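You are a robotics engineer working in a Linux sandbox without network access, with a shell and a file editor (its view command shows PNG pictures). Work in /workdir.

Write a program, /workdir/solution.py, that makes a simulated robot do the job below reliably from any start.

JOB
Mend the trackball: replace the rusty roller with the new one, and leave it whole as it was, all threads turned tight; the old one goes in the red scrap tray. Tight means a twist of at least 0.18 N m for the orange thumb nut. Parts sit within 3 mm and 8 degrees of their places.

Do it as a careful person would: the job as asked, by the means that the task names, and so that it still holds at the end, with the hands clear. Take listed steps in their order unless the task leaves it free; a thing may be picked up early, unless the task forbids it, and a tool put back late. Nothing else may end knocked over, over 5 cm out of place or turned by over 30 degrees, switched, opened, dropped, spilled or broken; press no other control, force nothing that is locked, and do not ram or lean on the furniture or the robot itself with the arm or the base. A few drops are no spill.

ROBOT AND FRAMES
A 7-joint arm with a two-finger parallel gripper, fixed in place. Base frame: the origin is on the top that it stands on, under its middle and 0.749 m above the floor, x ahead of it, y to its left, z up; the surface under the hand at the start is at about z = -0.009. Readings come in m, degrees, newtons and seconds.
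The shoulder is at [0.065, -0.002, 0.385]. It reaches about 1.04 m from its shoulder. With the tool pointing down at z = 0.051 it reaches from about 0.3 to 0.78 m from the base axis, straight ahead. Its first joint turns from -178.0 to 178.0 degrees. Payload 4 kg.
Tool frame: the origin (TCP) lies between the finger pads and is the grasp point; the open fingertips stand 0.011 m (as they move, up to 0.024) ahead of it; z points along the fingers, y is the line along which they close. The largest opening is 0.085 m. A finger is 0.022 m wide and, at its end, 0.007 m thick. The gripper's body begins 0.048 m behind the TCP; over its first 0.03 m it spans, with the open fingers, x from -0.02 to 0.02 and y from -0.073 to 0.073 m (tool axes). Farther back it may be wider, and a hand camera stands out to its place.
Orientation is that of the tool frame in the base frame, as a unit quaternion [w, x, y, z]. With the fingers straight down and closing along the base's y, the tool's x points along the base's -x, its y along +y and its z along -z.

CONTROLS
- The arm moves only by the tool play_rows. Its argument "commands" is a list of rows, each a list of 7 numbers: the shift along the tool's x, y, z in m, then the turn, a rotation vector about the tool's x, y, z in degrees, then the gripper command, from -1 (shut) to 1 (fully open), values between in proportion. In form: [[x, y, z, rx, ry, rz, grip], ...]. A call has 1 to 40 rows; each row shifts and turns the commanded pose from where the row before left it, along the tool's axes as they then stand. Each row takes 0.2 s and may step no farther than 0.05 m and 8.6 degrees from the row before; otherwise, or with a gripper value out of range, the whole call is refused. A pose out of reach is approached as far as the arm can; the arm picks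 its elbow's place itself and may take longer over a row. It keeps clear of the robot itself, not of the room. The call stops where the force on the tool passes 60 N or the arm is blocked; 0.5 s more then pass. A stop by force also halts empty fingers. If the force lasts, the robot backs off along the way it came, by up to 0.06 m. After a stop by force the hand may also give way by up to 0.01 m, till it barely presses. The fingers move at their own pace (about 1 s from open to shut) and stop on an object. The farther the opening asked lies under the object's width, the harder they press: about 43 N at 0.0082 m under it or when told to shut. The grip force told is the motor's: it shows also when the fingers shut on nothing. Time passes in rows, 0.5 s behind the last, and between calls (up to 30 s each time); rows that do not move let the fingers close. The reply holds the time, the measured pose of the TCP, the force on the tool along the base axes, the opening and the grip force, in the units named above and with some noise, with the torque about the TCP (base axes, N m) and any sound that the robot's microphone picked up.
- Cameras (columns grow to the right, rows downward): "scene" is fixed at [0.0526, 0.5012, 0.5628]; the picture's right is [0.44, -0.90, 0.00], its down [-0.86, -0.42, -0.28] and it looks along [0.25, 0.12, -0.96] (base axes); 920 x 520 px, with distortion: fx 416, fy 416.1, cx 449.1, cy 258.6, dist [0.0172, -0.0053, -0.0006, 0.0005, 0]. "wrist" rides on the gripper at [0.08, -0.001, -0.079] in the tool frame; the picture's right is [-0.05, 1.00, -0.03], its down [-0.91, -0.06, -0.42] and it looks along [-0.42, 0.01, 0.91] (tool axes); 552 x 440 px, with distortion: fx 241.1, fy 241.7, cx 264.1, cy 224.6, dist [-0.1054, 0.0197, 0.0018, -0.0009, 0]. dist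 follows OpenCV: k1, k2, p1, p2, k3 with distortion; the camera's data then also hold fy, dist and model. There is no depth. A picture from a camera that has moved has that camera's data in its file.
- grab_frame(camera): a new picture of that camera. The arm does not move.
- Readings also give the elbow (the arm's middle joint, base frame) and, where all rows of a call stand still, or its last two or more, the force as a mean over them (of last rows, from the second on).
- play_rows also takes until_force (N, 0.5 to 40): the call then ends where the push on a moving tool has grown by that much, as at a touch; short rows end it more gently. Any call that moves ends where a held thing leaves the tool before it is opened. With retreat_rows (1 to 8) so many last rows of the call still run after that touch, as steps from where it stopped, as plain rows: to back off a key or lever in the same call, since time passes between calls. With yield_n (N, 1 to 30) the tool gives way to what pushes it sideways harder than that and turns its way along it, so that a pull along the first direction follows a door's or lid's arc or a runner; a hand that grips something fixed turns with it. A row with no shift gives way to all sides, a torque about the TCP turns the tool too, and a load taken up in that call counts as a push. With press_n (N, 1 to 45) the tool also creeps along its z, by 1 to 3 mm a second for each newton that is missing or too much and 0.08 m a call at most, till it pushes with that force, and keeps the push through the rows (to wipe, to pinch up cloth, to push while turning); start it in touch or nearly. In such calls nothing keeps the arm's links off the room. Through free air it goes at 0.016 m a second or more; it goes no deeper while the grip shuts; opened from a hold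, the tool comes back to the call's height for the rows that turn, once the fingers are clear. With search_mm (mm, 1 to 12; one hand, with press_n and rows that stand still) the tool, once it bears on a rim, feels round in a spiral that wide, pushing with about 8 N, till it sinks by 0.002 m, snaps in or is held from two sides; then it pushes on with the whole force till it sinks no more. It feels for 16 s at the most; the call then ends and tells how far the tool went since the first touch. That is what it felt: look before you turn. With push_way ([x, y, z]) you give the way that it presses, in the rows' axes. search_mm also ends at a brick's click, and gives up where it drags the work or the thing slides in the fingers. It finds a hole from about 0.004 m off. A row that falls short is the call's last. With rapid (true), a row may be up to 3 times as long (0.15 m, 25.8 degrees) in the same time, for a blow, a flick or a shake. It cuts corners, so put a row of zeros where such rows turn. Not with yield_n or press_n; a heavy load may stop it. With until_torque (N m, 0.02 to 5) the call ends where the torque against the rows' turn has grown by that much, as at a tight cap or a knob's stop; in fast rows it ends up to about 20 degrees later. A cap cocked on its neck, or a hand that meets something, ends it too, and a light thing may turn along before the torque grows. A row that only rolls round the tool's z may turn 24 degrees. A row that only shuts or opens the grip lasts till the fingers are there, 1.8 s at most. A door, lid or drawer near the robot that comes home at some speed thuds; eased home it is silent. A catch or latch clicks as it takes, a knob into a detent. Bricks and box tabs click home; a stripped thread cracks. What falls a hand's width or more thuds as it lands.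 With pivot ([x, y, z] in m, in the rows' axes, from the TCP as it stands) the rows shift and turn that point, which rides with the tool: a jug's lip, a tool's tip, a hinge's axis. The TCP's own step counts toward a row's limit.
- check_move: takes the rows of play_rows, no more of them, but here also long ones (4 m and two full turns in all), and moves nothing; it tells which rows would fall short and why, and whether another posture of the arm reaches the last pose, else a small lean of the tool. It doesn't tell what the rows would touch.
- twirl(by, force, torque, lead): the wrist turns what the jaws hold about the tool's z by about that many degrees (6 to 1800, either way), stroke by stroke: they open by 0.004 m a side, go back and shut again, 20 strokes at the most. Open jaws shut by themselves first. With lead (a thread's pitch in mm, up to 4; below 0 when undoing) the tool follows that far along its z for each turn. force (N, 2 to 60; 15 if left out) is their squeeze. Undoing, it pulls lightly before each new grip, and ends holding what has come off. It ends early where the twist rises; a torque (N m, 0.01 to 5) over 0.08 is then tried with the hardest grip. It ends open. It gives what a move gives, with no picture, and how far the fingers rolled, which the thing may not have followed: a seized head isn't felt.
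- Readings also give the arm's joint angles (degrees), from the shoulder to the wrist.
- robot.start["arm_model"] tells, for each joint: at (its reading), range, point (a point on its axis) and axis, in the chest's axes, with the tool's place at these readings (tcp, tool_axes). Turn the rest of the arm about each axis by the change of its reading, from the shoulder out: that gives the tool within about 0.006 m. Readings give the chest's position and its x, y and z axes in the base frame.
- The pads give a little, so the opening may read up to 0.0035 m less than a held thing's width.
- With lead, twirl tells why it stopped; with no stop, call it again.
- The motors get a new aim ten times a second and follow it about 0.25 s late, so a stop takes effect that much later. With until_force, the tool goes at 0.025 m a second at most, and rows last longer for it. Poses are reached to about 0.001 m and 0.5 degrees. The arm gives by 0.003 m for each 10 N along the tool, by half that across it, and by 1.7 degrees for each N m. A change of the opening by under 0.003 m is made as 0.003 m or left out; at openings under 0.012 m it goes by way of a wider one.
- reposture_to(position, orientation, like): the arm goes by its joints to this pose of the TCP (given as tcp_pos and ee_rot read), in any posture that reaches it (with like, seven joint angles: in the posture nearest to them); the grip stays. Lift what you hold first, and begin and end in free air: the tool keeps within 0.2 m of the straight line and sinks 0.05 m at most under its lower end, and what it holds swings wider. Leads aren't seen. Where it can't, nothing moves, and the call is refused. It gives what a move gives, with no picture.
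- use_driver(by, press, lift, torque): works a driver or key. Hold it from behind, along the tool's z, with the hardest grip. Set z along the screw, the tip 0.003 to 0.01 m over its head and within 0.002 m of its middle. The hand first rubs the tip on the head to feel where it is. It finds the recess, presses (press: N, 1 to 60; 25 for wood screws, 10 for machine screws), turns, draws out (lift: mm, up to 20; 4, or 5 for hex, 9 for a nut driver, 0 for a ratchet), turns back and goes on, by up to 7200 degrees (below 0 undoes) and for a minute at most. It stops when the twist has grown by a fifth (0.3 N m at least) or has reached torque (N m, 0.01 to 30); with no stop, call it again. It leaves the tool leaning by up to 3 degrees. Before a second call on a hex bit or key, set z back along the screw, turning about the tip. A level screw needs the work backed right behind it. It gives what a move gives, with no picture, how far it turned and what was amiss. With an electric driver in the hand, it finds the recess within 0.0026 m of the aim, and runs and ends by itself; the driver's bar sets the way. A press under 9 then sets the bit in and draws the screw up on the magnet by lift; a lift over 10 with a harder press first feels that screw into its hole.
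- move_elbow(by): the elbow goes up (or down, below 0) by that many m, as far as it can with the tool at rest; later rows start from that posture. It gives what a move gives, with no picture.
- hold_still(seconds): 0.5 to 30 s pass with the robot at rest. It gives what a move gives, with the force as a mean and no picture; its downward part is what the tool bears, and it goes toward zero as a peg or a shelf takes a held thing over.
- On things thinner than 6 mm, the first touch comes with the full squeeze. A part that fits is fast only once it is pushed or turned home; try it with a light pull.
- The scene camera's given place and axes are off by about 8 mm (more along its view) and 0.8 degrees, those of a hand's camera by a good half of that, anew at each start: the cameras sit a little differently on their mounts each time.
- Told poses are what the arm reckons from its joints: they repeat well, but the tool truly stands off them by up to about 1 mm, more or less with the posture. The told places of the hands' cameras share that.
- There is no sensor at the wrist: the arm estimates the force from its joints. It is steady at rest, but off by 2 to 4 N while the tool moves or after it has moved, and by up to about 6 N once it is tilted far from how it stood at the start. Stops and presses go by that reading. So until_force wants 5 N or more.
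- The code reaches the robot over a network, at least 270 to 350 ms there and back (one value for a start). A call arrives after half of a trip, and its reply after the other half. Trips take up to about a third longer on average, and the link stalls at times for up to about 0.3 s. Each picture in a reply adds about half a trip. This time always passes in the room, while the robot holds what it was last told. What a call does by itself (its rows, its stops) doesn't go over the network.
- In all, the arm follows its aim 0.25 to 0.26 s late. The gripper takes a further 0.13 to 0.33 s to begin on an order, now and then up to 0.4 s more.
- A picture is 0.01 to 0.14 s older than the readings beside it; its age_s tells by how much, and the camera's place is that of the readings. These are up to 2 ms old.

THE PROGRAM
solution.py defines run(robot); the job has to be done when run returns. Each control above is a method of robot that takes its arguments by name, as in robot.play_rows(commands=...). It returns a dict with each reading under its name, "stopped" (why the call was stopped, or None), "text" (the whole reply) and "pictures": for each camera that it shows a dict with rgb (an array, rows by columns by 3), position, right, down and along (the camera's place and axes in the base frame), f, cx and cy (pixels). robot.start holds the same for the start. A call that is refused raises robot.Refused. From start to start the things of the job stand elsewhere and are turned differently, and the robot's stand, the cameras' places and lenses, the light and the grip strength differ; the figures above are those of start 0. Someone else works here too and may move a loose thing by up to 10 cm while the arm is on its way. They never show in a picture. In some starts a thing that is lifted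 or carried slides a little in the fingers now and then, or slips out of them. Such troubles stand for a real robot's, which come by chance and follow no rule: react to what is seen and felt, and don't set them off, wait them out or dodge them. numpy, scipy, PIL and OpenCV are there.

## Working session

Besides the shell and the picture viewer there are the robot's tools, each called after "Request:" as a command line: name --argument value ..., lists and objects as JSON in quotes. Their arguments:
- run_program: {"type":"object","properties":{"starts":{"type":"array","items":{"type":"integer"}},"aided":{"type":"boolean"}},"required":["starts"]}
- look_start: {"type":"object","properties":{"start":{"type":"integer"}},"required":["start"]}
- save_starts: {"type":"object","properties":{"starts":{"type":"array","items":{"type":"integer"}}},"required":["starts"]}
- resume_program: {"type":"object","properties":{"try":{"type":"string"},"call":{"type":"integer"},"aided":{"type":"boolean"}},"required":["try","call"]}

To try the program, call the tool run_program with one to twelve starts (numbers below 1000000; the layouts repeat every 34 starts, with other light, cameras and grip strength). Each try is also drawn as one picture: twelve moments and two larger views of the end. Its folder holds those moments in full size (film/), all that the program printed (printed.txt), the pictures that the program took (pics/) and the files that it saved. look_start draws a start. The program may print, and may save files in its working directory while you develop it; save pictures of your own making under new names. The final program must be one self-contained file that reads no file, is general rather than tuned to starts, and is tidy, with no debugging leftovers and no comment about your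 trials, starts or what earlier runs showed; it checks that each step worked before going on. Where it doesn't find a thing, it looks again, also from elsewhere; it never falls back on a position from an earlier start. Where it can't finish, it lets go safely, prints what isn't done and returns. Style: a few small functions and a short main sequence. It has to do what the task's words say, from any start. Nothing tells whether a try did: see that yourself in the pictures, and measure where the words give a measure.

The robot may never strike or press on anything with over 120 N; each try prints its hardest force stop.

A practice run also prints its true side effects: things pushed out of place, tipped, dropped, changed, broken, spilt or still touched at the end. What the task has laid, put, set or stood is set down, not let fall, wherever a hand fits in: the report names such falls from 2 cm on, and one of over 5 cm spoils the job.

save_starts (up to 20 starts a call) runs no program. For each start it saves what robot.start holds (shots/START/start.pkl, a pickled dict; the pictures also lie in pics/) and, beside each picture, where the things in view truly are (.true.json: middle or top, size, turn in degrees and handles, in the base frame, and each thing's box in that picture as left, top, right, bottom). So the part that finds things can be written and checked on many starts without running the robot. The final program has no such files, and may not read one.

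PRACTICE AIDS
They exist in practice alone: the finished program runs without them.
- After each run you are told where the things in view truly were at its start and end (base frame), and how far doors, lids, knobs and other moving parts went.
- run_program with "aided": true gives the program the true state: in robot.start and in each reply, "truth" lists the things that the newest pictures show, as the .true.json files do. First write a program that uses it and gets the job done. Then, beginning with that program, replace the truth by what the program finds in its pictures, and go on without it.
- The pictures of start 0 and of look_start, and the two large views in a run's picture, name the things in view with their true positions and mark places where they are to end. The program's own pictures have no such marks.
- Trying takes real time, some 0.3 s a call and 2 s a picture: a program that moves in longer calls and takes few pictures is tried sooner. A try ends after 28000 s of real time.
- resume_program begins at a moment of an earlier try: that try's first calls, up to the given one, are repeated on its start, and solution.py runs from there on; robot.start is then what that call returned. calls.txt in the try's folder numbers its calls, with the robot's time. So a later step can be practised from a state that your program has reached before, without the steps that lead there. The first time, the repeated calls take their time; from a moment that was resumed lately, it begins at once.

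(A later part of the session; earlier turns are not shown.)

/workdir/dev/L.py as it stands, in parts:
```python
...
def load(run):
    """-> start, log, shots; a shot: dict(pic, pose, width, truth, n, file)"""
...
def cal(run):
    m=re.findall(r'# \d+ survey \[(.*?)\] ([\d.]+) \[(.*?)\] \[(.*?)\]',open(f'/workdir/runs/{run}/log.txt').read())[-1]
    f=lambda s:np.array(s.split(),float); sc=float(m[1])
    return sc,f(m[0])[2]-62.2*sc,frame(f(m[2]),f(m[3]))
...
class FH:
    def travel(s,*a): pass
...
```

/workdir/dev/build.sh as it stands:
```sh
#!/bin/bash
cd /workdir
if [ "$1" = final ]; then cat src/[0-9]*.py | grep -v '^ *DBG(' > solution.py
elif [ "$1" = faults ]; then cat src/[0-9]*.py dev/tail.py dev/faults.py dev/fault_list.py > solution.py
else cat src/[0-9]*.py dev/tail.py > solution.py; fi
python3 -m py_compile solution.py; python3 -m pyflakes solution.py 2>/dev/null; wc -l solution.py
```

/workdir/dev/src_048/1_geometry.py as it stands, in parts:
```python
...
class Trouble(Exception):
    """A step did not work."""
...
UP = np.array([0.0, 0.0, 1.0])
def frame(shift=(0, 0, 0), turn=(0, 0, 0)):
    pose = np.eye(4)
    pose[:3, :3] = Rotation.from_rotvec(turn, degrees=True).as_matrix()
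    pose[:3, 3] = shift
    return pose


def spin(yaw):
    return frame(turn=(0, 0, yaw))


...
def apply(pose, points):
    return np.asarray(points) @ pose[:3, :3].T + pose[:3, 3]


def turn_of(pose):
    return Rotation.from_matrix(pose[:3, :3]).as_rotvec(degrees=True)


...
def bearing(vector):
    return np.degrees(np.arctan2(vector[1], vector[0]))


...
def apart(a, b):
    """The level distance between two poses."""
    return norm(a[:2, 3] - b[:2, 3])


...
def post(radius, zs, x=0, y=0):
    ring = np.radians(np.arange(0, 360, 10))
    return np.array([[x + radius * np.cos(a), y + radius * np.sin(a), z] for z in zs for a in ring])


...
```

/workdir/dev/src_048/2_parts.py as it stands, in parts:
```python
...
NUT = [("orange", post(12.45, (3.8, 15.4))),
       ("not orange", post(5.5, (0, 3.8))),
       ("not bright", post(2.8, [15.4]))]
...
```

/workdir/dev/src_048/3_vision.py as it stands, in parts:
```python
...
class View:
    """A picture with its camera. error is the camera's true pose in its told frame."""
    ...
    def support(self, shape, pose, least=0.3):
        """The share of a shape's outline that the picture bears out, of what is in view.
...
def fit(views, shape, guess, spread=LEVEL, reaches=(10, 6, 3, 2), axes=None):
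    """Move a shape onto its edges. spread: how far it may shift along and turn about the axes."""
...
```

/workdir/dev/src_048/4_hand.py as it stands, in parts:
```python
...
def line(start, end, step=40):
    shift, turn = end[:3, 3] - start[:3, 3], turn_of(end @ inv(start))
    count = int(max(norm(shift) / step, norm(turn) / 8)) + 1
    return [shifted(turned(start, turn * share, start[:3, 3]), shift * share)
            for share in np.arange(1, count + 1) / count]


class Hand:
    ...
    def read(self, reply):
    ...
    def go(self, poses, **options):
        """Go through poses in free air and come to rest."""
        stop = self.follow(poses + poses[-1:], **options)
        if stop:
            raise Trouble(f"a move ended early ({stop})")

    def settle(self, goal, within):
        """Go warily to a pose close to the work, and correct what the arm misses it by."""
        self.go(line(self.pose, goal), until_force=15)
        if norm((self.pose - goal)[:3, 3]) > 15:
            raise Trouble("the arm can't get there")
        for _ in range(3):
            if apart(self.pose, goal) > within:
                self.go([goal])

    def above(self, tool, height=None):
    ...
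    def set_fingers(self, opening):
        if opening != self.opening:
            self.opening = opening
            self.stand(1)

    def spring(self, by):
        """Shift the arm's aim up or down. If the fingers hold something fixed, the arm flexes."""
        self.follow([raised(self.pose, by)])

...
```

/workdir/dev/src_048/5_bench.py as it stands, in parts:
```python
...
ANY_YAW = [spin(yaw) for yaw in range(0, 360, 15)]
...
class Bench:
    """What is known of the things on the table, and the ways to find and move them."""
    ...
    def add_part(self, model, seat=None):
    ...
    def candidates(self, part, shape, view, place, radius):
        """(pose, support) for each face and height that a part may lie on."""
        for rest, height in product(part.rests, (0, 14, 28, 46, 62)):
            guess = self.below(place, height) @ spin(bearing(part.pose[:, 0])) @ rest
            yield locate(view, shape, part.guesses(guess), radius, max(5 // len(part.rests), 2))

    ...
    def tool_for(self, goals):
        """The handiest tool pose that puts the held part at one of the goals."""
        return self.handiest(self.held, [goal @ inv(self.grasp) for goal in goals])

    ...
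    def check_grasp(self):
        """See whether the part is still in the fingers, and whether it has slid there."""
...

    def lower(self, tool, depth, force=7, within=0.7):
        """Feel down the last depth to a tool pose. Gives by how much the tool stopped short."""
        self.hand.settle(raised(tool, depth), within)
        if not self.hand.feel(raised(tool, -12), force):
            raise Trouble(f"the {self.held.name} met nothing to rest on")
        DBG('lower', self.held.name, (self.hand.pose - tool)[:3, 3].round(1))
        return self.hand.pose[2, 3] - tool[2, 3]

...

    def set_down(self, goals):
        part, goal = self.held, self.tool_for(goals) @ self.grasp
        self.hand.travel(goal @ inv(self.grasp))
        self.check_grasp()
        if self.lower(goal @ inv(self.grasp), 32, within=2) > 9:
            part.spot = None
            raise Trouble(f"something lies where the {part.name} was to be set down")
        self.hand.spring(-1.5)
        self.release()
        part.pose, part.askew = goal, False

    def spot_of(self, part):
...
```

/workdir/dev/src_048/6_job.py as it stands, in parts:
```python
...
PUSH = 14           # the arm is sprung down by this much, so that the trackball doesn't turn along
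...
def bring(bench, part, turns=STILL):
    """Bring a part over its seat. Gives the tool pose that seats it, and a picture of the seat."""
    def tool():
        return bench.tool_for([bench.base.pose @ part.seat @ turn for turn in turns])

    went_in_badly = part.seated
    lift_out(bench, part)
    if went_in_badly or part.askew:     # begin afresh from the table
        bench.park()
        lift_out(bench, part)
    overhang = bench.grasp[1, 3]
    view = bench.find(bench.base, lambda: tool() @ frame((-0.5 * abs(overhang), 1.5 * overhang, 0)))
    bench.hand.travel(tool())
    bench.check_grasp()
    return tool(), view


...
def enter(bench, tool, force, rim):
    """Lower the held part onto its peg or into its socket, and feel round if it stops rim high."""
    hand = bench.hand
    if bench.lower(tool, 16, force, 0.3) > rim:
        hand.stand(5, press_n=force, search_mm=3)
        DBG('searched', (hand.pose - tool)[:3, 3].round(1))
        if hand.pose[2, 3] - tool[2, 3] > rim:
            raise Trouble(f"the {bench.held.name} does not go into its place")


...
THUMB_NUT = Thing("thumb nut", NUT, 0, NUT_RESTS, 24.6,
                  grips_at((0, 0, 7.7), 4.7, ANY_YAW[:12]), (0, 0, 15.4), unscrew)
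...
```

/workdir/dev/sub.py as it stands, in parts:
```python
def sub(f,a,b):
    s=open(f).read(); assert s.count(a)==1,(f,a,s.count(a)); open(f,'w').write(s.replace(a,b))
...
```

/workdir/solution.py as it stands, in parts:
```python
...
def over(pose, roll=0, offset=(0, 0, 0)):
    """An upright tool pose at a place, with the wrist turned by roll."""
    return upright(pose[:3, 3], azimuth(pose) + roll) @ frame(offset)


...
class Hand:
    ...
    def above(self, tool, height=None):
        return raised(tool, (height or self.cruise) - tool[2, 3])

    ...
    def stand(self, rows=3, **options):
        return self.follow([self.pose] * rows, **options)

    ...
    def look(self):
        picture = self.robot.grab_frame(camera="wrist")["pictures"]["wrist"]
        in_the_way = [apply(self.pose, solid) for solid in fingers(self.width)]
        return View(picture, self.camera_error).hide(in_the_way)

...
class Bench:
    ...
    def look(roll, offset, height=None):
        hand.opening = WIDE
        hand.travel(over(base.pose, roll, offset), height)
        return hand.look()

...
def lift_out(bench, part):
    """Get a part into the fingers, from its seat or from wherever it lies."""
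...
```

```bash
cd /workdir && cat > dev/peek.py <<'E'
def run(robot):
    print(robot.start["text"][:900])
    o = robot.grab_frame(camera="wrist")
    robot.grab_frame(camera="scene")
    for t in o.get("truth") or []:
        if "nut" in t["name"] or "base" in t["name"]:
            print({k: v for k, v in t.items() if k in ("name", "centre", "yaw", "tilt")})
E
cp dev/peek.py solution.py
```

```text
(no output)
```

Request:
resume_program --try "049_start3081" --call 506 --aided true

```text
start 3081: the program ran to its end; ended at 1222 s after 2 calls; force stops 0; side effects: tb nut1 is still touched; picture: runs/051_start3081/film.png
truly, at the start (base frame, m): trackball base middle [0.34, 0.289, 0.028], turned 64.0 degrees; new roller middle [0.222, 0.085, 0.011], turned 23.0 degrees; red ball middle [0.34, 0.289, 0.044], turned 64.0 degrees; trackball cover middle [0.34, 0.289, 0.058], turned 64.0 degrees; orange thumb nut middle [0.315, 0.238, 0.059], turned 64.0 degrees; orange thumb nut middle [0.365, 0.34, 0.059], turned 64.0 degrees; scrap top [0.673, 0.427, -0.004], turned 22.0 degrees; trackball leaflet middle [0.261, 0.537, 0.124], turned 32.0 degrees; spares tray middle [0.203, 0.119, 0.002], turned 23.0 degrees
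truly, at the end (base frame, m): trackball base middle [0.34, 0.29, 0.028], turned 65.0 degrees; red ball middle [0.34, 0.29, 0.044], turned 64.0 degrees; trackball cover middle [0.341, 0.291, 0.058], turned 65.0 degrees; orange thumb nut middle [0.316, 0.239, 0.059], turned -72.0 degrees; orange thumb nut middle [0.363, 0.333, 0.085], turned 64.0 degrees; rusty roller middle [0.664, 0.422, 0.005], turned 49.0 degrees; scrap top [0.673, 0.427, -0.004], turned 22.0 degrees; trackball leaflet middle [0.261, 0.537, 0.124], turned 32.0 degrees; spares tray middle [0.203, 0.119, 0.002], turned 23.0 degrees; red scrap tray middle [0.673, 0.427, 0.006], turned 22.0 degrees
t: 1221.2
tcp_pos: [0.3624, 0.3341, 0.1035]
ee_rot: [-0.003, 0.807, -0.591, 0.005]
wrist_force: [0.2, 1.8, 0.3]
wrist_torque: [-0.18, 0.01, -0.13]
gripper_width: 0.0236
grasp_force: 84.3
joint angles: [8.3, 94.7, -98.3, 104.7, 93.1, 99.4, 175.2]
elbow: [0.4771, 0.0481, 0.357]
joints allow a turn about the tool's z of: [350.0, 0.0]
chest position: [-0.0002, 0.0001, 0.385]
chest axes: [[1.0, 0.0, 0.0], [0.0, 1.0, 0.0], [0.0, 0.0, 1.0]]
{'name': 'trackball base', 'centre': [0.34, 0.29, 0.028], 'yaw': 65.0, 'tilt': 0}
{'name': 'orange thumb nut', 'centre': [0.316, 0.239, 0.059], 'yaw': -72.0, 'tilt': 0}
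{'name': 'orange thumb nut', 'centre': [0.363, 0.333, 0.085], 'yaw': 64.0, 'tilt': 1}
```

Request:
resume_program --try "049_start3081" --call 508 --aided true

```text
start 3081: the program ran to its end; ended at 1235 s after 2 calls; force stops 0; side effects: tb cover is still touched; tb nut1 is still touched; picture: runs/052_start3081/film.png
truly, at the start (base frame, m): trackball base middle [0.34, 0.289, 0.028], turned 64.0 degrees; new roller middle [0.222, 0.085, 0.011], turned 23.0 degrees; red ball middle [0.34, 0.289, 0.044], turned 64.0 degrees; trackball cover middle [0.34, 0.289, 0.058], turned 64.0 degrees; orange thumb nut middle [0.315, 0.238, 0.059], turned 64.0 degrees; orange thumb nut middle [0.365, 0.34, 0.059], turned 64.0 degrees; scrap top [0.673, 0.427, -0.004], turned 22.0 degrees; trackball leaflet middle [0.261, 0.537, 0.124], turned 32.0 degrees; spares tray middle [0.203, 0.119, 0.002], turned 23.0 degrees
truly, at the end (base frame, m): trackball base middle [0.34, 0.29, 0.028], turned 65.0 degrees; red ball middle [0.34, 0.29, 0.044], turned 64.0 degrees; trackball cover middle [0.341, 0.291, 0.058], turned 65.0 degrees; orange thumb nut middle [0.316, 0.239, 0.059], turned -72.0 degrees; orange thumb nut middle [0.363, 0.325, 0.064], turned 64.0 degrees; rusty roller middle [0.664, 0.422, 0.005], turned 49.0 degrees; scrap top [0.673, 0.427, -0.004], turned 22.0 degrees; trackball leaflet middle [0.261, 0.537, 0.124], turned 32.0 degrees; spares tray middle [0.203, 0.119, 0.002], turned 23.0 degrees; red scrap tray middle [0.673, 0.427, 0.006], turned 22.0 degrees
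t: 1233.5
tcp_pos: [0.3623, 0.3269, 0.0828]
ee_rot: [-0.004, 0.809, -0.588, 0.003]
wrist_force: [-1.7, 0.2, 1.8]
mean force: [-2.23, 0.95, 6.54]
wrist_torque: [0.19, -0.43, 0.09]
gripper_width: 0.0236
grasp_force: 84.6
joint angles: [6.5, 92.2, -91.4, 105.8, 92.1, 92.0, 175.6]
elbow: [0.4789, 0.036, 0.3751]
out of reach, approached as far as the arm can: row 5 (row 5: joint 7 at its end (1 is at the shoulder); short by 0.0 m and 0.0 degrees)
joints allow a turn about the tool's z of: [350.0, 0.0]
the tool went since the first touch: [-0.0001, -0.0066, -0.0083]
chest position: [-0.0002, 0.0001, 0.385]
chest axes: [[1.0, 0.0, 0.0], [0.0, 1.0, 0.0], [0.0, 0.0, 1.0]]
stopped in row 5: it sank and bears again, or is held from two sides; the commanded pose is now the measured one
{'name': 'trackball base', 'centre': [0.34, 0.29, 0.028], 'yaw': 65.0, 'tilt': 0}
{'name': 'orange thumb nut', 'centre': [0.316, 0.239, 0.059], 'yaw': -72.0, 'tilt': 0}
{'name': 'orange thumb nut', 'centre': [0.363, 0.325, 0.064], 'yaw': 64.0, 'tilt': 0}
```

Request:
resume_program --try "049_start3081" --call 509 --aided true

```text
start 3081: the program ran to its end; ended at 1243 s after 2 calls; force stops 0; side effects: tb base is still touched; tb nut1 is still touched; picture: runs/053_start3081/film.png
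truly, at the start (base frame, m): trackball base middle [0.34, 0.289, 0.028], turned 64.0 degrees; new roller middle [0.222, 0.085, 0.011], turned 23.0 degrees; red ball middle [0.34, 0.289, 0.044], turned 64.0 degrees; trackball cover middle [0.34, 0.289, 0.058], turned 64.0 degrees; orange thumb nut middle [0.315, 0.238, 0.059], turned 64.0 degrees; orange thumb nut middle [0.365, 0.34, 0.059], turned 64.0 degrees; scrap top [0.673, 0.427, -0.004], turned 22.0 degrees; trackball leaflet middle [0.261, 0.537, 0.124], turned 32.0 degrees; spares tray middle [0.203, 0.119, 0.002], turned 23.0 degrees
truly, at the end (base frame, m): trackball base middle [0.328, 0.275, 0.028], turned 68.0 degrees; red ball middle [0.328, 0.275, 0.044], turned 67.0 degrees; trackball cover middle [0.328, 0.276, 0.058], turned 68.0 degrees; orange thumb nut middle [0.307, 0.223, 0.059], turned -69.0 degrees; orange thumb nut middle [0.361, 0.319, 0.061], turned 64.0 degrees; rusty roller middle [0.664, 0.422, 0.005], turned 49.0 degrees; scrap top [0.673, 0.427, -0.004], turned 22.0 degrees; trackball leaflet middle [0.261, 0.537, 0.124], turned 32.0 degrees; spares tray middle [0.203, 0.118, 0.002], turned 23.0 degrees; red scrap tray middle [0.673, 0.427, 0.006], turned 22.0 degrees
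t: 1242.2
tcp_pos: [0.3606, 0.3207, 0.0798]
ee_rot: [0.007, 0.805, -0.593, 0.004]
wrist_force: [-4.5, -6.6, 0.3]
wrist_torque: [-0.05, -0.29, -0.03]
gripper_width: 0.0236
grasp_force: 84.3
joint angles: [15.7, 61.1, -51.2, 106.1, 64.9, 49.5, -174.4]
elbow: [0.4141, 0.0921, 0.593]
joints allow a turn about the tool's z of: [110.0, -360.0]
chest position: [-0.0002, 0.0001, 0.385]
chest axes: [[1.0, 0.0, 0.0], [0.0, 1.0, 0.0], [0.0, 0.0, 1.0]]
{'name': 'trackball base', 'centre': [0.328, 0.275, 0.028], 'yaw': 68.0, 'tilt': 0}
{'name': 'orange thumb nut', 'centre': [0.307, 0.223, 0.059], 'yaw': -69.0, 'tilt': 0}
{'name': 'orange thumb nut', 'centre': [0.361, 0.319, 0.061], 'yaw': 64.0, 'tilt': 1}
```

```bash
cd /workdir && cat > dev/peek.py <<'E'
def run(robot):
    print([l for l in robot.start["text"].splitlines() if not l.startswith(("chest", "wrist_", "gr"))])
E
cp dev/peek.py solution.py; grep -n -B3 -A3 "spin(90), spin(-90)" dev/src_020/*.py | head -30; grep -n "thumb nut\"" -A2 dev/src_020/6_job.py dev/src_030/6_job.py | head -20; grep -c move_elbow runs/049_*/calls.txt runs/044_*/calls.txt
```

```text
dev/src_020/6_job.py-214-
dev/src_020/6_job.py-215-def screw_on(bench, nut):
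dev/src_020/6_job.py-216-    hand = bench.hand
dev/src_020/6_job.py:217:    tool, view = bring(bench, nut, [spin(90), spin(-90)])
dev/src_020/6_job.py-218-    seat = bench.base.pose @ nut.seat
dev/src_020/6_job.py-219-    stud = fit([view], scaled(STUD_END, bench.scale), seat, (1, 1, 0, 0, 0, 0), (3, 2))
dev/src_020/6_job.py-220-    DBG('stud', Thing('stud', scaled(STUD_END, bench.scale)), view, stud, (stud - seat)[:2, 3].round(1))
dev/src_020/6_job.py:260:    nuts = [bench.add_part("thumb nut", NUT, 0, 24.6, (0, 0, 7.7), 4.7, ANY_YAW[:12], seat) for seat in NUT_SEATS]
dev/src_020/6_job.py-261-    cover = bench.add_part("cover", COVER, 180, 8, (0, 54.2, 12), 5, [spin(0), spin(180)], COVER_SEAT)
dev/src_020/6_job.py-262-    ball = bench.add_part("ball", BALL, 0, 57.2, (0, 0, 0), 8, ANY_YAW[:12], BALL_SEAT)
--
dev/src_030/6_job.py:324:THUMB_NUT = Thing("thumb nut", NUT, 0, NUT_RESTS, 24.6,
dev/src_030/6_job.py-325-                  grips_at((0, 0, 7.7), 4.7, ANY_YAW[:12]), (0, 0, 15.4), unscrew)
dev/src_030/6_job.py-326-THE_COVER = Thing("cover", COVER, 180, STILL, 8, grips_at((0, 54.2, 12), 5, EITHER_WAY), (48, 38, 4))
runs/049_start3078/calls.txt:2
runs/049_start3079/calls.txt:2
runs/049_start3080/calls.txt:3
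runs/049_start3081/calls.txt:3
runs/049_start3082/calls.txt:3
runs/049_start3083/calls.txt:2
runs/049_start3084/calls.txt:2
runs/049_start3085/calls.txt:2
runs/049_start3086/calls.txt:2
runs/049_start3087/calls.txt:3
runs/049_start3088/calls.txt:4
runs/049_start3089/calls.txt:2
runs/044_start3060/calls.txt:2
runs/044_start3061/calls.txt:2
runs/044_start3063/calls.txt:2
runs/044_start3065/calls.txt:0
runs/044_start3066/calls.txt:1
runs/044_start3068/calls.txt:2
runs/044_start3070/calls.txt:3
runs/044_start3071/calls.txt:2
runs/044_start3073/calls.txt:2
runs/044_start3075/calls.txt:2
runs/044_start3076/calls.txt:2
runs/044_start3077/calls.txt:2
```

Request:
resume_program --try "049_start3081" --call 500

```text
start 3081: the program ran to its end; ended at 1204 s after 0 calls; force stops 0; side effects: tb nut1 is still touched; picture: runs/054_start3081/film.png
truly, at the start (base frame, m): trackball base middle [0.34, 0.289, 0.028], turned 64.0 degrees; new roller middle [0.222, 0.085, 0.011], turned 23.0 degrees; red ball middle [0.34, 0.289, 0.044], turned 64.0 degrees; trackball cover middle [0.34, 0.289, 0.058], turned 64.0 degrees; orange thumb nut middle [0.315, 0.238, 0.059], turned 64.0 degrees; orange thumb nut middle [0.365, 0.34, 0.059], turned 64.0 degrees; scrap top [0.673, 0.427, -0.004], turned 22.0 degrees; trackball leaflet middle [0.261, 0.537, 0.124], turned 32.0 degrees; spares tray middle [0.203, 0.119, 0.002], turned 23.0 degrees
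truly, at the end (base frame, m): trackball base middle [0.34, 0.29, 0.028], turned 65.0 degrees; red ball middle [0.34, 0.29, 0.044], turned 64.0 degrees; trackball cover middle [0.341, 0.291, 0.058], turned 65.0 degrees; orange thumb nut middle [0.316, 0.239, 0.059], turned -72.0 degrees; orange thumb nut middle [0.363, 0.343, 0.123], turned -84.0 degrees; rusty roller middle [0.664, 0.422, 0.005], turned 49.0 degrees; scrap top [0.673, 0.427, -0.004], turned 22.0 degrees; trackball leaflet middle [0.261, 0.537, 0.124], turned 32.0 degrees; spares tray middle [0.203, 0.119, 0.002], turned 23.0 degrees; red scrap tray middle [0.673, 0.427, 0.006], turned 22.0 degrees
['t: 1204.1', 'tcp_pos: [0.3641, 0.3413, 0.1417]', 'ee_rot: [-0.004, 0.345, 0.939, 0.0]', 'mean force: [-0.99, 0.25, 0.22]', 'joint angles: [11.9, 60.6, -63.9, 102.0, 62.5, 61.3, 39.7]', 'elbow: [0.4179, 0.066, 0.5961]', "joints allow a turn about the tool's z of: [320.0, -140.0]"]
```

Request:
resume_program --try "049_start3081" --call 501

```text
start 3081: the program ran to its end; ended at 1207 s after 0 calls; force stops 0; side effects: tb nut1 is still touched; picture: runs/055_start3081/film.png
truly, at the start (base frame, m): trackball base middle [0.34, 0.289, 0.028], turned 64.0 degrees; new roller middle [0.222, 0.085, 0.011], turned 23.0 degrees; red ball middle [0.34, 0.289, 0.044], turned 64.0 degrees; trackball cover middle [0.34, 0.289, 0.058], turned 64.0 degrees; orange thumb nut middle [0.315, 0.238, 0.059], turned 64.0 degrees; orange thumb nut middle [0.365, 0.34, 0.059], turned 64.0 degrees; scrap top [0.673, 0.427, -0.004], turned 22.0 degrees; trackball leaflet middle [0.261, 0.537, 0.124], turned 32.0 degrees; spares tray middle [0.203, 0.119, 0.002], turned 23.0 degrees
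truly, at the end (base frame, m): trackball base middle [0.34, 0.29, 0.028], turned 65.0 degrees; red ball middle [0.34, 0.29, 0.044], turned 64.0 degrees; trackball cover middle [0.341, 0.291, 0.058], turned 65.0 degrees; orange thumb nut middle [0.316, 0.239, 0.059], turned -72.0 degrees; orange thumb nut middle [0.363, 0.343, 0.123], turned -84.0 degrees; rusty roller middle [0.664, 0.422, 0.005], turned 49.0 degrees; scrap top [0.673, 0.427, -0.004], turned 22.0 degrees; trackball leaflet middle [0.261, 0.537, 0.124], turned 32.0 degrees; spares tray middle [0.203, 0.119, 0.002], turned 23.0 degrees; red scrap tray middle [0.673, 0.427, 0.006], turned 22.0 degrees
['t: 1207.1', 'tcp_pos: [0.3641, 0.3413, 0.1416]', 'ee_rot: [0.0, 0.345, 0.939, 0.003]', 'joint angles: [41.0, 41.0, -10.7, 103.7, 11.7, 36.1, 81.0]', 'elbow: [0.2711, 0.1761, 0.703]', 'out of reach, approached as far as the arm can: row 1']
```

Request:
resume_program --try "049_start3081" --call 503

```text
start 3081: the program ran to its end; ended at 1211 s after 0 calls; force stops 0; side effects: tb nut1 is still touched; picture: runs/056_start3081/film.png
truly, at the start (base frame, m): trackball base middle [0.34, 0.289, 0.028], turned 64.0 degrees; new roller middle [0.222, 0.085, 0.011], turned 23.0 degrees; red ball middle [0.34, 0.289, 0.044], turned 64.0 degrees; trackball cover middle [0.34, 0.289, 0.058], turned 64.0 degrees; orange thumb nut middle [0.315, 0.238, 0.059], turned 64.0 degrees; orange thumb nut middle [0.365, 0.34, 0.059], turned 64.0 degrees; scrap top [0.673, 0.427, -0.004], turned 22.0 degrees; trackball leaflet middle [0.261, 0.537, 0.124], turned 32.0 degrees; spares tray middle [0.203, 0.119, 0.002], turned 23.0 degrees
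truly, at the end (base frame, m): trackball base middle [0.34, 0.29, 0.028], turned 65.0 degrees; red ball middle [0.34, 0.29, 0.044], turned 64.0 degrees; trackball cover middle [0.341, 0.291, 0.058], turned 65.0 degrees; orange thumb nut middle [0.316, 0.239, 0.059], turned -72.0 degrees; orange thumb nut middle [0.364, 0.343, 0.122], turned -83.0 degrees; rusty roller middle [0.664, 0.422, 0.005], turned 49.0 degrees; scrap top [0.673, 0.427, -0.004], turned 22.0 degrees; trackball leaflet middle [0.261, 0.537, 0.124], turned 32.0 degrees; spares tray middle [0.203, 0.119, 0.002], turned 23.0 degrees; red scrap tray middle [0.673, 0.427, 0.006], turned 22.0 degrees
['t: 1210.7', 'tcp_pos: [0.3653, 0.3413, 0.1415]', 'ee_rot: [0.002, 0.342, 0.94, -0.002]', 'joint angles: [41.2, 41.2, -10.6, 103.1, 12.1, 36.9, 81.1]', 'elbow: [0.2721, 0.1781, 0.702]', "joints allow a turn about the tool's z of: [320.0, -140.0]"]
```

Request:
resume_program --try "049_start3081" --call 505

```text
start 3081: the program ran to its end; ended at 1217 s after 0 calls; force stops 0; side effects: tb nut1 is still touched; picture: runs/057_start3081/film.png
truly, at the start (base frame, m): trackball base middle [0.34, 0.289, 0.028], turned 64.0 degrees; new roller middle [0.222, 0.085, 0.011], turned 23.0 degrees; red ball middle [0.34, 0.289, 0.044], turned 64.0 degrees; trackball cover middle [0.34, 0.289, 0.058], turned 64.0 degrees; orange thumb nut middle [0.315, 0.238, 0.059], turned 64.0 degrees; orange thumb nut middle [0.365, 0.34, 0.059], turned 64.0 degrees; scrap top [0.673, 0.427, -0.004], turned 22.0 degrees; trackball leaflet middle [0.261, 0.537, 0.124], turned 32.0 degrees; spares tray middle [0.203, 0.119, 0.002], turned 23.0 degrees
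truly, at the end (base frame, m): trackball base middle [0.34, 0.29, 0.028], turned 65.0 degrees; idler roller middle [0.331, 0.317, 0.023], turned 20.0 degrees; red ball middle [0.34, 0.29, 0.044], turned 64.0 degrees; trackball cover middle [0.341, 0.291, 0.058], turned 65.0 degrees; orange thumb nut middle [0.316, 0.239, 0.059], turned -72.0 degrees; orange thumb nut middle [0.364, 0.34, 0.09], turned 63.0 degrees; rusty roller middle [0.664, 0.422, 0.005], turned 49.0 degrees; scrap top [0.673, 0.427, -0.004], turned 22.0 degrees; trackball leaflet middle [0.261, 0.537, 0.124], turned 32.0 degrees; spares tray middle [0.203, 0.119, 0.002], turned 23.0 degrees; red scrap tray middle [0.673, 0.427, 0.006], turned 22.0 degrees
['t: 1216.7', 'tcp_pos: [0.3636, 0.3416, 0.1091]', 'ee_rot: [0.001, 0.802, -0.597, 0.0]', 'joint angles: [9.3, 95.0, -99.8, 102.7, 92.7, 100.7, 175.4]', 'elbow: [0.4761, 0.0551, 0.354]', 'out of reach, approached as far as the arm can: row 20 (row 20: joint 7 at its end (1 is at the shoulder); short by 0.002 m and 7.0 degrees)', "joints allow a turn about the tool's z of: [350.0, 0.0]"]
```

```bash
cd /workdir && cp dev/final_049.py solution.py && diff -r src dev/src_048 && echo "src unchanged"; cat dev/sub.py dev/L.py dev/drops2.py dev/faults.py dev/fault_list.py; cat dev/t_insp.py | head -40
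```

```text
src unchanged
def sub(f,a,b):
    s=open(f).read(); assert s.count(a)==1,(f,a,s.count(a)); open(f,'w').write(s.replace(a,b))
G,P,V,H,B,J=['/workdir/src/'+x+'.py' for x in '1_geometry 2_parts 3_vision 4_hand 5_bench 6_job'.split()]
def between(f,a,b,new):
    s=open(f).read(); i=s.index(a); j=s.index(b,i); open(f,'w').write(s[:i]+new+s[j:])
import os; os.environ['OMP_NUM_THREADS']='1'
import pickle,json,time,glob,sys
exec(''.join(open(f).read() for f in sorted(glob.glob('/workdir/src/[0-9]*.py'))))
np.set_printoptions(precision=2,suppress=True,linewidth=170)
def load(run):
    """-> start, log, shots; a shot: dict(pic, pose, width, truth, n, file)"""
    d=glob.glob(f'/workdir/runs/{run}')[0]
    start,log=pickle.load(open(d+'/log.pkl','rb'))
    files=sorted([f for f in glob.glob(d+'/pics/*.png')],key=lambda f:int(os.path.basename(f).split('_')[0]))
    files=files[-sum(n=='grab_frame' for n,_,_ in log):]
    shots=[];last=start
    for i,(n,kw,o) in enumerate(log,1):
        if 'tcp_pos' in o: last=o
        if n=='grab_frame':
            f=files[len(shots)]; p=dict(o['pictures'][kw['camera']]); p['rgb']=cv2.imread(f)[:,:,::-1]
            P=frame(np.multiply(last['tcp_pos'],1e3)); P[:3,:3]=Rotation.from_quat(np.roll(last['ee_rot'],-1)).as_matrix()
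            shots.append(dict(pic=p,pose=P,width=last['gripper_width']*1e3,truth=o.get('truth'),n=i,file=f,cam=kw['camera']))
    return start,log,shots
def view(sh,err=np.eye(4)):
    if sh['cam']=='scene': return View(sh['pic'])
    return View(sh['pic'],err).hide(apply(sh['pose'],s) for s in fingers(sh['width']))
def true(sh,name):
    return [t for t in sh['truth'] if name in t['name']]
def draw(v,items,zoom=3,half=70,centre=None):
    im=np.clip(v.rgb[:,:,::-1],0,255).astype(np.uint8).copy(); im[v.clear==0]=im[v.clear==0]*.8+[45,15,0]
    if centre is None: centre=v.project(apply(items[0][1],np.vstack([c for _,c in items[0][0]]).mean(0)))
    o=centre-half
    im=cv2.warpAffine(im,np.array([[zoom,0,-o[0]*zoom],[0,zoom,-o[1]*zoom]],float),(int(2*half*zoom),)*2,flags=cv2.INTER_CUBIC)
    for shape,pose in items:
        for c,k in shape:
            for p in v.outline(apply(pose,k))[1]: cv2.circle(im,tuple(int(x) for x in np.round((p-o)*zoom)),1,(255,255,0),-1)
        for e in v.edges(shape,pose,2)[0]: cv2.circle(im,tuple(int(x) for x in np.round((e[3:5]-o)*zoom)),1,(255,0,255),-1)
    return im
def sheet(ims,cols,out='/workdir/dev/m.png',labels=None):
    ims=[i.copy() for i in ims]
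    for i,l in zip(ims,labels or []): cv2.putText(i,str(l),(3,13),0,.45,(0,0,0),3); cv2.putText(i,str(l),(3,13),0,.45,(255,255,255),1)
    while len(ims)%cols: ims.append(np.zeros_like(ims[0]))
    cv2.imwrite(out,np.vstack([np.hstack(ims[i:i+cols]) for i in range(0,len(ims),cols)]))
import re
def cal(run):
    m=re.findall(r'# \d+ survey \[(.*?)\] ([\d.]+) \[(.*?)\] \[(.*?)\]',open(f'/workdir/runs/{run}/log.txt').read())[-1]
    f=lambda s:np.array(s.split(),float); sc=float(m[1])
    return sc,f(m[0])[2]-62.2*sc,frame(f(m[2]),f(m[3]))
def marks(run,pat):
    return [int(m) for m in re.findall(r'# (\d+) '+pat,open(f'/workdir/runs/{run}/log.txt').read())]
def runs(p): return [os.path.basename(d) for d in sorted(glob.glob('/workdir/runs/'+p))]
class FH:
    def travel(s,*a): pass
def bench_at(run,n):
    st,log,shots=load(run); sc,tz,err=cal(run); T={}
    for _,_,o in log[:n]:
        for t in o.get('truth') or []:
            if 'centre' in t: T.setdefault(t['name'],[]); 
        for k in T:
            l=[t for t in o.get('truth') or [] if t['name']==k]
            if l and (len(l)>=len(T[k]) or k not in('orange thumb nut',)): T[k]=l
    b=Bench(FH()); b.scale,b.table=sc,tz
    P=lambda t:frame((*np.multiply(t['centre'][:2],1e3),tz),(0,0,t['yaw']))
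    b.base.pose=P(T['trackball base'][0]); b.scrap_tray.pose=P(T['red scrap tray'][0]); b.spares_tray.pose=P(T['spares tray'][0])
    b.add_part(THE_COVER).pose=P(T['trackball cover'][0]); b.add_part(THE_BALL).pose=frame(np.multiply(T['red ball'][0]['centre'],1e3))
    for t in T['orange thumb nut']: b.add_part(THUMB_NUT).pose=P(t)
    for seat in [IDLER_SEAT,ROLLER_SEATS[1]]: b.add_part(A_ROLLER,seat)
    hi=[s for s in shots if s['cam']=='wrist' and s['pose'][2,3]>250][:2]
    b.plan_spots([],[view(s,err) for s in hi])
    return b,shots,err

# ---- repeated drops over the base, found by truth
def _truth(bench, part):
    T = [o for n, _, o in SPY.log if n == 'grab_frame'][-1].get('truth') or []
    T = [t for t in T if part.name in t['name']]
    if not T: return None
    t = T[0]
    return frame(np.multiply(t['centre'], 1e3), (0, 0, t['yaw'])) @ frame(turn=(0, -7, 0)) @ frame((-3.85 * bench.scale, 0, 0))
def _hunt(self, part):
    for view in self.wide_views(part, part.pose):
        p = _truth(self, part)
        if p is not None: break
    if p is None or p[2, 3] < -50: raise SystemError('gone')
    DBG('WIDE', part.name)
    keep_off = min(self.chart.before_leaflet(p[:3, 3]) - 45, 0) * self.chart.uphill
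    for roll in (75, -75):
        self.hand.travel(over(shifted(p, keep_off), roll, (-15, 0, 0))); view = self.look_for(part)
    self.note(part, _truth(self, part)); part.askew = True
    DBG('PAIR', part, view, part.pose, (inv(self.base.pose) @ part.pose)[:3, 3].round())
if BY_TRUTH: Bench.hunt = _hunt
def _drop(bench, part, rng):
    lift_out(bench, part)
    hand = bench.hand
    seat = bench.base.pose @ part.seat
    at = (seat[:3, 3] + bench.base.pose[:3, 3]) / 2 + np.r_[rng.uniform(-12, 12, 2), 0]
    tool = upright(at, bearing(seat[:, 0]) + rng.uniform(-40, 40) + (180 if abs(wrap(bearing(seat[:, 0]) - azimuth(bench.base.pose))) > 90 else 0))
    hand.travel(tool)
    hand.go(line(hand.pose, hand.above(hand.pose, bench.table + rng.uniform(90, 135))))
    hand.set_fingers(part.opening); hand.set_fingers(0); hand.stand(10)
    DBG('INJECT', part.name)
_attempt = attempt
def attempt(step, bench, *a):
    import io, contextlib
    if step is put_in and len(DROPS) == 1 or step is plug_in: raise SystemError('enough')
    if step in (scrap, put_in) and a[0].name in DROPS:
        rng = np.random.default_rng(int(abs(bench.base.pose[0, 3]) * 100) + len(a[0].name))
        for k in range(DROPS[a[0].name] + 1):
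            out = io.StringIO()
            try:
                with contextlib.redirect_stdout(out):
                    _attempt(_drop, bench, a[0], rng) if k < DROPS[a[0].name] else _attempt(step, bench, *a)
            finally: print(a[0].name[:3], k, 'retries', out.getvalue().count('\n'), end='; ')
        return
    return _attempt(step, bench, *a)

# ---- fault injection
_init = Bench.__init__
def _binit(s, hand):
    global BENCH, FAULT
    _init(s, hand); BENCH = s; FAULT = None
Bench.__init__ = _binit
_travel = Hand.travel
def _ftravel(self, tool, height=None):
    global FAULT
    import inspect
    b = BENCH
    if b.held and apart(self.pose, tool) > 60:
        if FAULT is None: FAULT = dict(FAULTS[min(FAULTS, key=lambda k: norm(b.base.pose[:2, 3] - k))])
        names = [f.function for f in inspect.stack(0)]
        key = b.held.name.split()[0] + (' in' if 'bring' in names else ' out')
        if key in FAULT and 'stand_up' not in names:
            _travel(self, shifted(self.pose, (tool - self.pose)[:3, 3] * FAULT.pop(key)))
            self.set_fingers(b.held.opening); self.set_fingers(0); self.stand(10)
            DBG('INJECT', key, [(np.round(np.multiply(t['centre'], 1e3)).tolist(), t['yaw'], t['tilt']) for t in self.reply.get('truth') or [] if b.held.name in t['name']])
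            raise Trouble('injected ' + key)
    _travel(self, tool, height)
Hand.travel = _ftravel
_rusty = rusty_seat
def rusty_seat(bench):
    return 1 - _rusty(bench) if FAULT.get('B') else _rusty(bench)
FAULTS = {
 (104, 421): {'rusty out': .3, 'new in': .5},   # 9
 (313, 378): {'rusty out': .35, 'new in': .45},   # 33
 (331, 329): {'rusty out': .3, 'new in': .08},   # 1
 (193, 539): {'rusty out': .1, 'new in': .6},  # 12
 (467, 26): {'rusty out': .15, 'new in': .5},  # 14
 (81, -465): {'rusty out': .6, 'new in': .6},  # 2
 (548, 241): {'rusty out': .25, 'new in': .5},  # 4
 (255, 552): {'rusty out': .3, 'new in': .5},  # 7
}
exec(open('/workdir/dev/L.py').read())
from multiprocessing import Pool
LOG=[]
def DBG(tag,*a):
    if tag=='inspect': LOG.append((a[2],a[3]))
    if tag=='wheel': LOG[-1]=(a[2],LOG[-1][1])
C=pickle.load(open('/workdir/dev/pairs.pkl','rb'))
DOWN={('046_start3075',186)}
def truepose(k):
    t=k['t']; L,D,_=np.array([46.7,25.4,25.4])*k['sc']; ext=np.diff(t['foot_top_z'])[0]*1e3; ct=np.cos(np.radians(t['tilt']))
    ps=np.radians(np.arange(0,89)); e=L*np.sin(ps)+D*(abs(ct)+np.sqrt(np.maximum(np.cos(ps)**2-ct**2,0)))
    p=np.argmin(abs(e-ext)+99*(np.cos(ps)<abs(ct)-.01)+ps*.3)*(-1 if (k['run'],k['n']) in DOWN else 1)
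    return frame(k['c'],(0,0,k['yaw']))@frame(turn=(0,-p,0))@frame((-3.85*k['sc'],0,0))
def bench_for(k):
    b=Bench(FH()); b.scale,b.table=k['sc'],k['tz']; sh=k['shots']
    for t in sh[-1]['truth']+k['wide']['truth']:
        if 'roller' in t['name'] and k['name'] not in t['name']:
            b.add_part(A_ROLLER).pose=frame(np.multiply(t['centre'],1e3),(0,0,t['yaw']))@frame((-3.85*k['sc']*('idler' not in t['name']),0,0))
        if 'trackball base' in t['name']: b.base.pose=frame((*np.multiply(t['centre'][:2],1e3),k['tz']),(0,0,t['yaw']))
    part=b.add_part(THE_RUSTY if 'rusty' in k['name'] else A_ROLLER); part.pose=frame(k['c'],(0,0,k['yaw']+70))
    class Ch:
        uphill=np.zeros(3)
        def before_leaflet(s,p): return 999
    b.chart=Ch(); it=iter(sh); b.hand.look=lambda:view(next(it),k['err'])
    return b,part
def one(i):
    k=C[i]; b,part=bench_for(k); LOG.clear(); t0=time.time(); T=truepose(k)
    ok=b.inspect(part,frame(k['c']+[6,-5,0])); p,s=LOG[-1]; P=lambda p:round(np.degrees(np.arcsin(p[2,0])))
    ang=norm(turn_between(p[:3,0],T[:3,0]))
    print(i,k['run'][2:3],k['run'][-4:],k['n'],k['name'][:3],'ok' if ok else '--',[x[1] for x in LOG],'err',(p-T)[:3,3].round(),'pitch',P(T),P(p),'ang %.0f'%ang,'wheel',(apply(inv(T)@p,(26,0,0))-(26,0,0)).round(),'%.0fs'%(time.time()-t0),flush=True)
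    ims=[]
    for s in k['shots']:
        v=view(s,k['err']); v.rgb=255*(v.rgb.clip(0)/255)**0.6; ims.append(draw(v,[(part.shape,p)],zoom=2.2,half=52,centre=v.project(k['c'])))
    return ims
if __name__=='__main__':
    I=[int(a) for a in sys.argv[1:]] or [i for i,k in enumerate(C) if 'rusty' in k['name']]
    with Pool(2) as Pl: R=Pl.map(one,I,1)
    sheet(sum(R,[]),8,labels=np.repeat(I,2).tolist())
```

```bash
cd /workdir && python3 - <<'E'
from PIL import Image
ims=[]
for n,c in [(660,(242,124)),(680,(300,174)),(682,(233,193)),(690,(264,290)),(706,(263,292)),(875,(234,162))]:
    im=Image.open('runs/049_start3081/pics/%03d_wrist.png'%n).convert('RGB').crop((c[0]-40,c[1]-40,c[0]+40,c[1]+40)).resize((320,320),Image.BICUBIC); ims.append(im)
M=Image.new('RGB',(320*6,320))
for i,im in enumerate(ims): M.paste(im,(i*320,0))
M.save('dev/m.png')
E
cat runs/049_start3081/pics/680_wrist.json | head -c 600
```

```text
{"position": [0.3315, 0.391, 0.2208], "right": [0.8312, 0.5555, -0.0257], "down": [0.5172, -0.7552, 0.4028], "along": [0.2043, -0.348, -0.9149], "f": 234.2, "cx": 267.3, "cy": 219.5, "fy": 234.0, "dist": [-0.048, -0.002, 0.0003, -0.0001, 0], "model": "radial", "age_s": 0.044}
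```

View /workdir/dev/m.png

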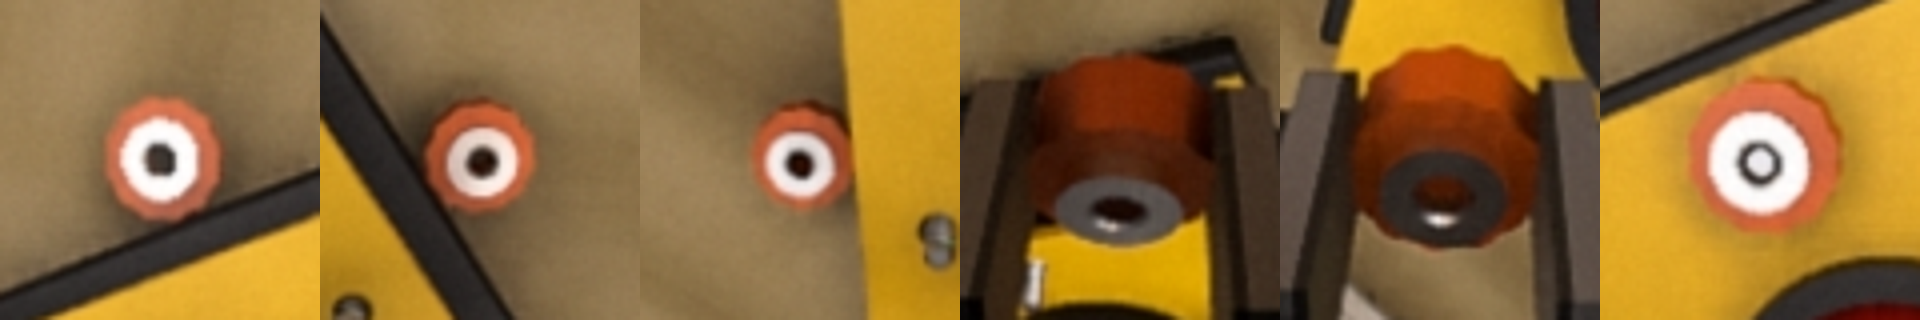

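```bash
cd /workdir && python3 - <<'E'
exec(open('dev/sub.py').read())
sub(P,'''       ("not orange", post(5.5, (0, 3.8))),''','''       ("not orange", post(8.1, (0, 0.8))),''')
sub(H,'''        self.go(line(self.pose, goal), until_force=15)
        if norm((self.pose - goal)[:3, 3]) > 15:
            raise Trouble("the arm can't get there")
        for _ in range(3):
            if apart(self.pose, goal) > within:
                self.go([goal])
''','''        self.go(line(self.pose, goal), until_force=15)
        for _ in range(3):
            if norm((self.pose - goal)[:3, 3]) > 15 or norm(turn_of(inv(self.pose) @ goal)) > 4:
                raise Trouble("the arm can't get there")
            if apart(self.pose, goal) > within:
                self.go([goal])
''')
sub(J,'''    bench.hand.travel(tool())
    bench.check_grasp()
    return tool(), view
''','''    return bench.carry(tool()), view
''')
sub(B,'''    def set_down(self, goals):
        part, goal = self.held, self.tool_for(goals) @ self.grasp
        self.hand.travel(goal @ inv(self.grasp))
        self.check_grasp()
        if self.lower(goal @ inv(self.grasp), 32, within=2) > 9:
''','''    def set_down(self, goals):
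        part, tool = self.held, self.carry(self.tool_for(goals))
        if self.lower(tool, 32, within=2) > 9:
''')
sub(B,'''        part.pose, part.askew = goal, False
''','''        part.pose, part.askew = tool @ self.grasp, False
''')
sub(B,'''    def lower(self, tool, depth''','''    def carry(self, tool):
        """Take the held part over a tool pose. Gives that pose, corrected for any sliding."""
        goal = tool @ self.grasp
        self.hand.travel(tool)
        self.check_grasp()
        return goal @ inv(self.grasp)

    def lower(self, tool, depth''')
sub(J,'''        if hand.pose[2, 3] - tool[2, 3] > rim:
            raise Trouble(f"the {bench.held.name} does not go into its place")
''','''    if hand.pose[2, 3] - tool[2, 3] > rim or apart(hand.pose, tool) > 6:
        raise Trouble(f"the {bench.held.name} does not go into its place")
''')
sub(J,'''    hand.set_fingers(0)
    hand.spring(-PUSH)
    spare''','''    hand.set_fingers(0)
    if hand.width < nut.width - 4:
        hand.set_fingers(nut.opening)
        nut.astray = True
        raise Trouble("a thumb nut has come off its stud")
    hand.spring(-PUSH)
    spare''')
sub(J,'bring(bench, nut, [spin(90), spin(-90)])','bring(bench, nut, ANY_YAW)')
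E
cat > dev/t_flip.py <<'E'
exec(open('/workdir/dev/L.py').read())
def DBG(*a): pass
sc,tz,err=cal('050_start3081')
def V(n):
    f='/workdir/runs/049_start3081/pics/%03d_wrist'%n; p=json.load(open(f+'.json')); p['rgb']=cv2.imread(f+'.png')[:,:,::-1]; return View(p,err)
b=Bench(FH()); b.scale,b.table=sc,tz
nut=b.add_part(THUMB_NUT)
for ns,place in (((680,682),(385,365,0)),((528,530),(577,483,0))):
    views=[V(n) for n in ns]; nut.pose=frame(place); shape=nut.shape
    best={}
    for guess,_ in chain(*[b.candidates(nut,shape,v,nut.pose,70) for v in views]):
        for tilt in (0,20):
            pose=fit(views,shape,guess,(4,4,8,tilt,tilt,8),axes=frame(guess[:3,3],bearing(guess[:,0])*UP))
            s=np.mean([v.support(shape,pose) for v in views]); k=(round(guess[2,2]),tilt)
            if s>best.get(k,(0,))[0]: best[k]=(round(s,2),apply(pose,(0,0,7.5)).round(1))
    print(ns); [print('  ',k,v) for k,v in best.items()]
E
python3 dev/t_flip.py
```

```text
(680, 682)
   (1, 0) (np.float64(0.89), array([376.5, 364.8,  -3.6]))
   (1, 20) (np.float64(0.89), array([376.9, 364.2,  -3. ]))
   (0, 0) (np.float64(0.5), array([374.5, 364.3,   1.7]))
   (0, 20) (np.float64(0.5), array([374.6, 364.4,   2.4]))
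   (-1, 0) (np.float64(0.97), array([376.5, 364.8,  -1. ]))
   (-1, 20) (np.float64(0.96), array([376.4, 364.8,  -1. ]))
(528, 530)
   (1, 0) (np.float64(0.27), array([655.6, 418.5,  13.6]))
   (1, 20) (np.float64(0.33), array([655.7, 419.2,  14.3]))
   (0, 0) (np.float64(0.5), array([613.1, 448.7,  -1.9]))
   (0, 20) (np.float64(0.52), array([611.9, 441.1,  11.2]))
   (-1, 0) (np.float64(0.29), array([606.2, 456.3,  12.5]))
   (-1, 20) (np.float64(0.33), array([606.8, 457. ,   7.5]))
```

```bash
cd /workdir && sed -i 's/(577,483,0)/(505,420,0)/' dev/t_flip.py && python3 dev/t_flip.py | tail -7 && cat > dev/drops3.py <<'E'

# ---- repeated drops onto the table
def _state(part):
    T = [o for n, _, o in SPY.log if n == 'grab_frame'][-1].get('truth') or []
    T = [t for t in T if part.name in t['name']]
    return min(T, key=lambda t: norm(np.multiply(t['centre'], 1e3) - part.pose[:3, 3]))['tilt'] if T else None
def _drop(bench, part, rng):
    lift_out(bench, part)
    hand = bench.hand
    hand.travel(over(part.spot))
    hand.look(); part.pose = hand.pose @ bench.grasp; HELD.append(_state(part))
    hand.go(line(hand.pose, hand.above(hand.pose, bench.table + rng.uniform(55, 75)) @ frame(turn=(0, rng.uniform(45, 70), 0))))
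    hand.set_fingers(part.opening); hand.set_fingers(0); hand.stand(10)
    DBG('INJECT', part.name)
_attempt = attempt
HELD = []
_inspect = Bench.inspect
def _insp(self, part, place):
    ok = _inspect(self, part, place)
    if ok: SEEN.append('%s/%.0f' % (_state(part), np.degrees(np.arccos(part.pose[2, 2].clip(-1, 1)))))
    return ok
Bench.inspect = _insp
SEEN = []
def attempt(step, bench, *a):
    import io, contextlib
    r = _attempt(step, bench, *a)
    if step is take_off and a[0].name in DROPS:
        rng = np.random.default_rng(int(abs(bench.base.pose[0, 3]) * 100) + len(a[0].name))
        n = DROPS.pop(a[0].name)
        for k in range(n + 1):
            out = io.StringIO(); SEEN.clear(); HELD.clear()
            try:
                with contextlib.redirect_stdout(out):
                    _attempt(_drop, bench, a[0], rng) if k < n else _attempt(step, bench, *a)
            finally:
                if k: print(a[0].name[-3:], k, 'true/seen', *SEEN, 'retries', out.getvalue().count('\n'), 'then held at', HELD)
        if not DROPS: raise SystemError('enough')
    return r
E
dev/build.sh && echo "DROPS = {'thumb nut': 5, 'sensor': 2}" >> solution.py && cat dev/drops3.py >> solution.py && python3 -m py_compile solution.py
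```

```text
(528, 530)
   (1, 0) (np.float64(0.96), array([538.6, 369.7,  -1.4]))
   (1, 20) (np.float64(0.96), array([538.5, 369.7,  -1.4]))
   (0, 0) (np.float64(0.42), array([538.9, 364.6,   2. ]))
   (0, 20) (np.float64(0.45), array([541. , 375. ,   3.5]))
   (-1, 0) (np.float64(0.45), array([538.6, 369.7,   2.5]))
   (-1, 20) (np.float64(0.47), array([538.7, 369.6,   4. ]))
1632 solution.py
```

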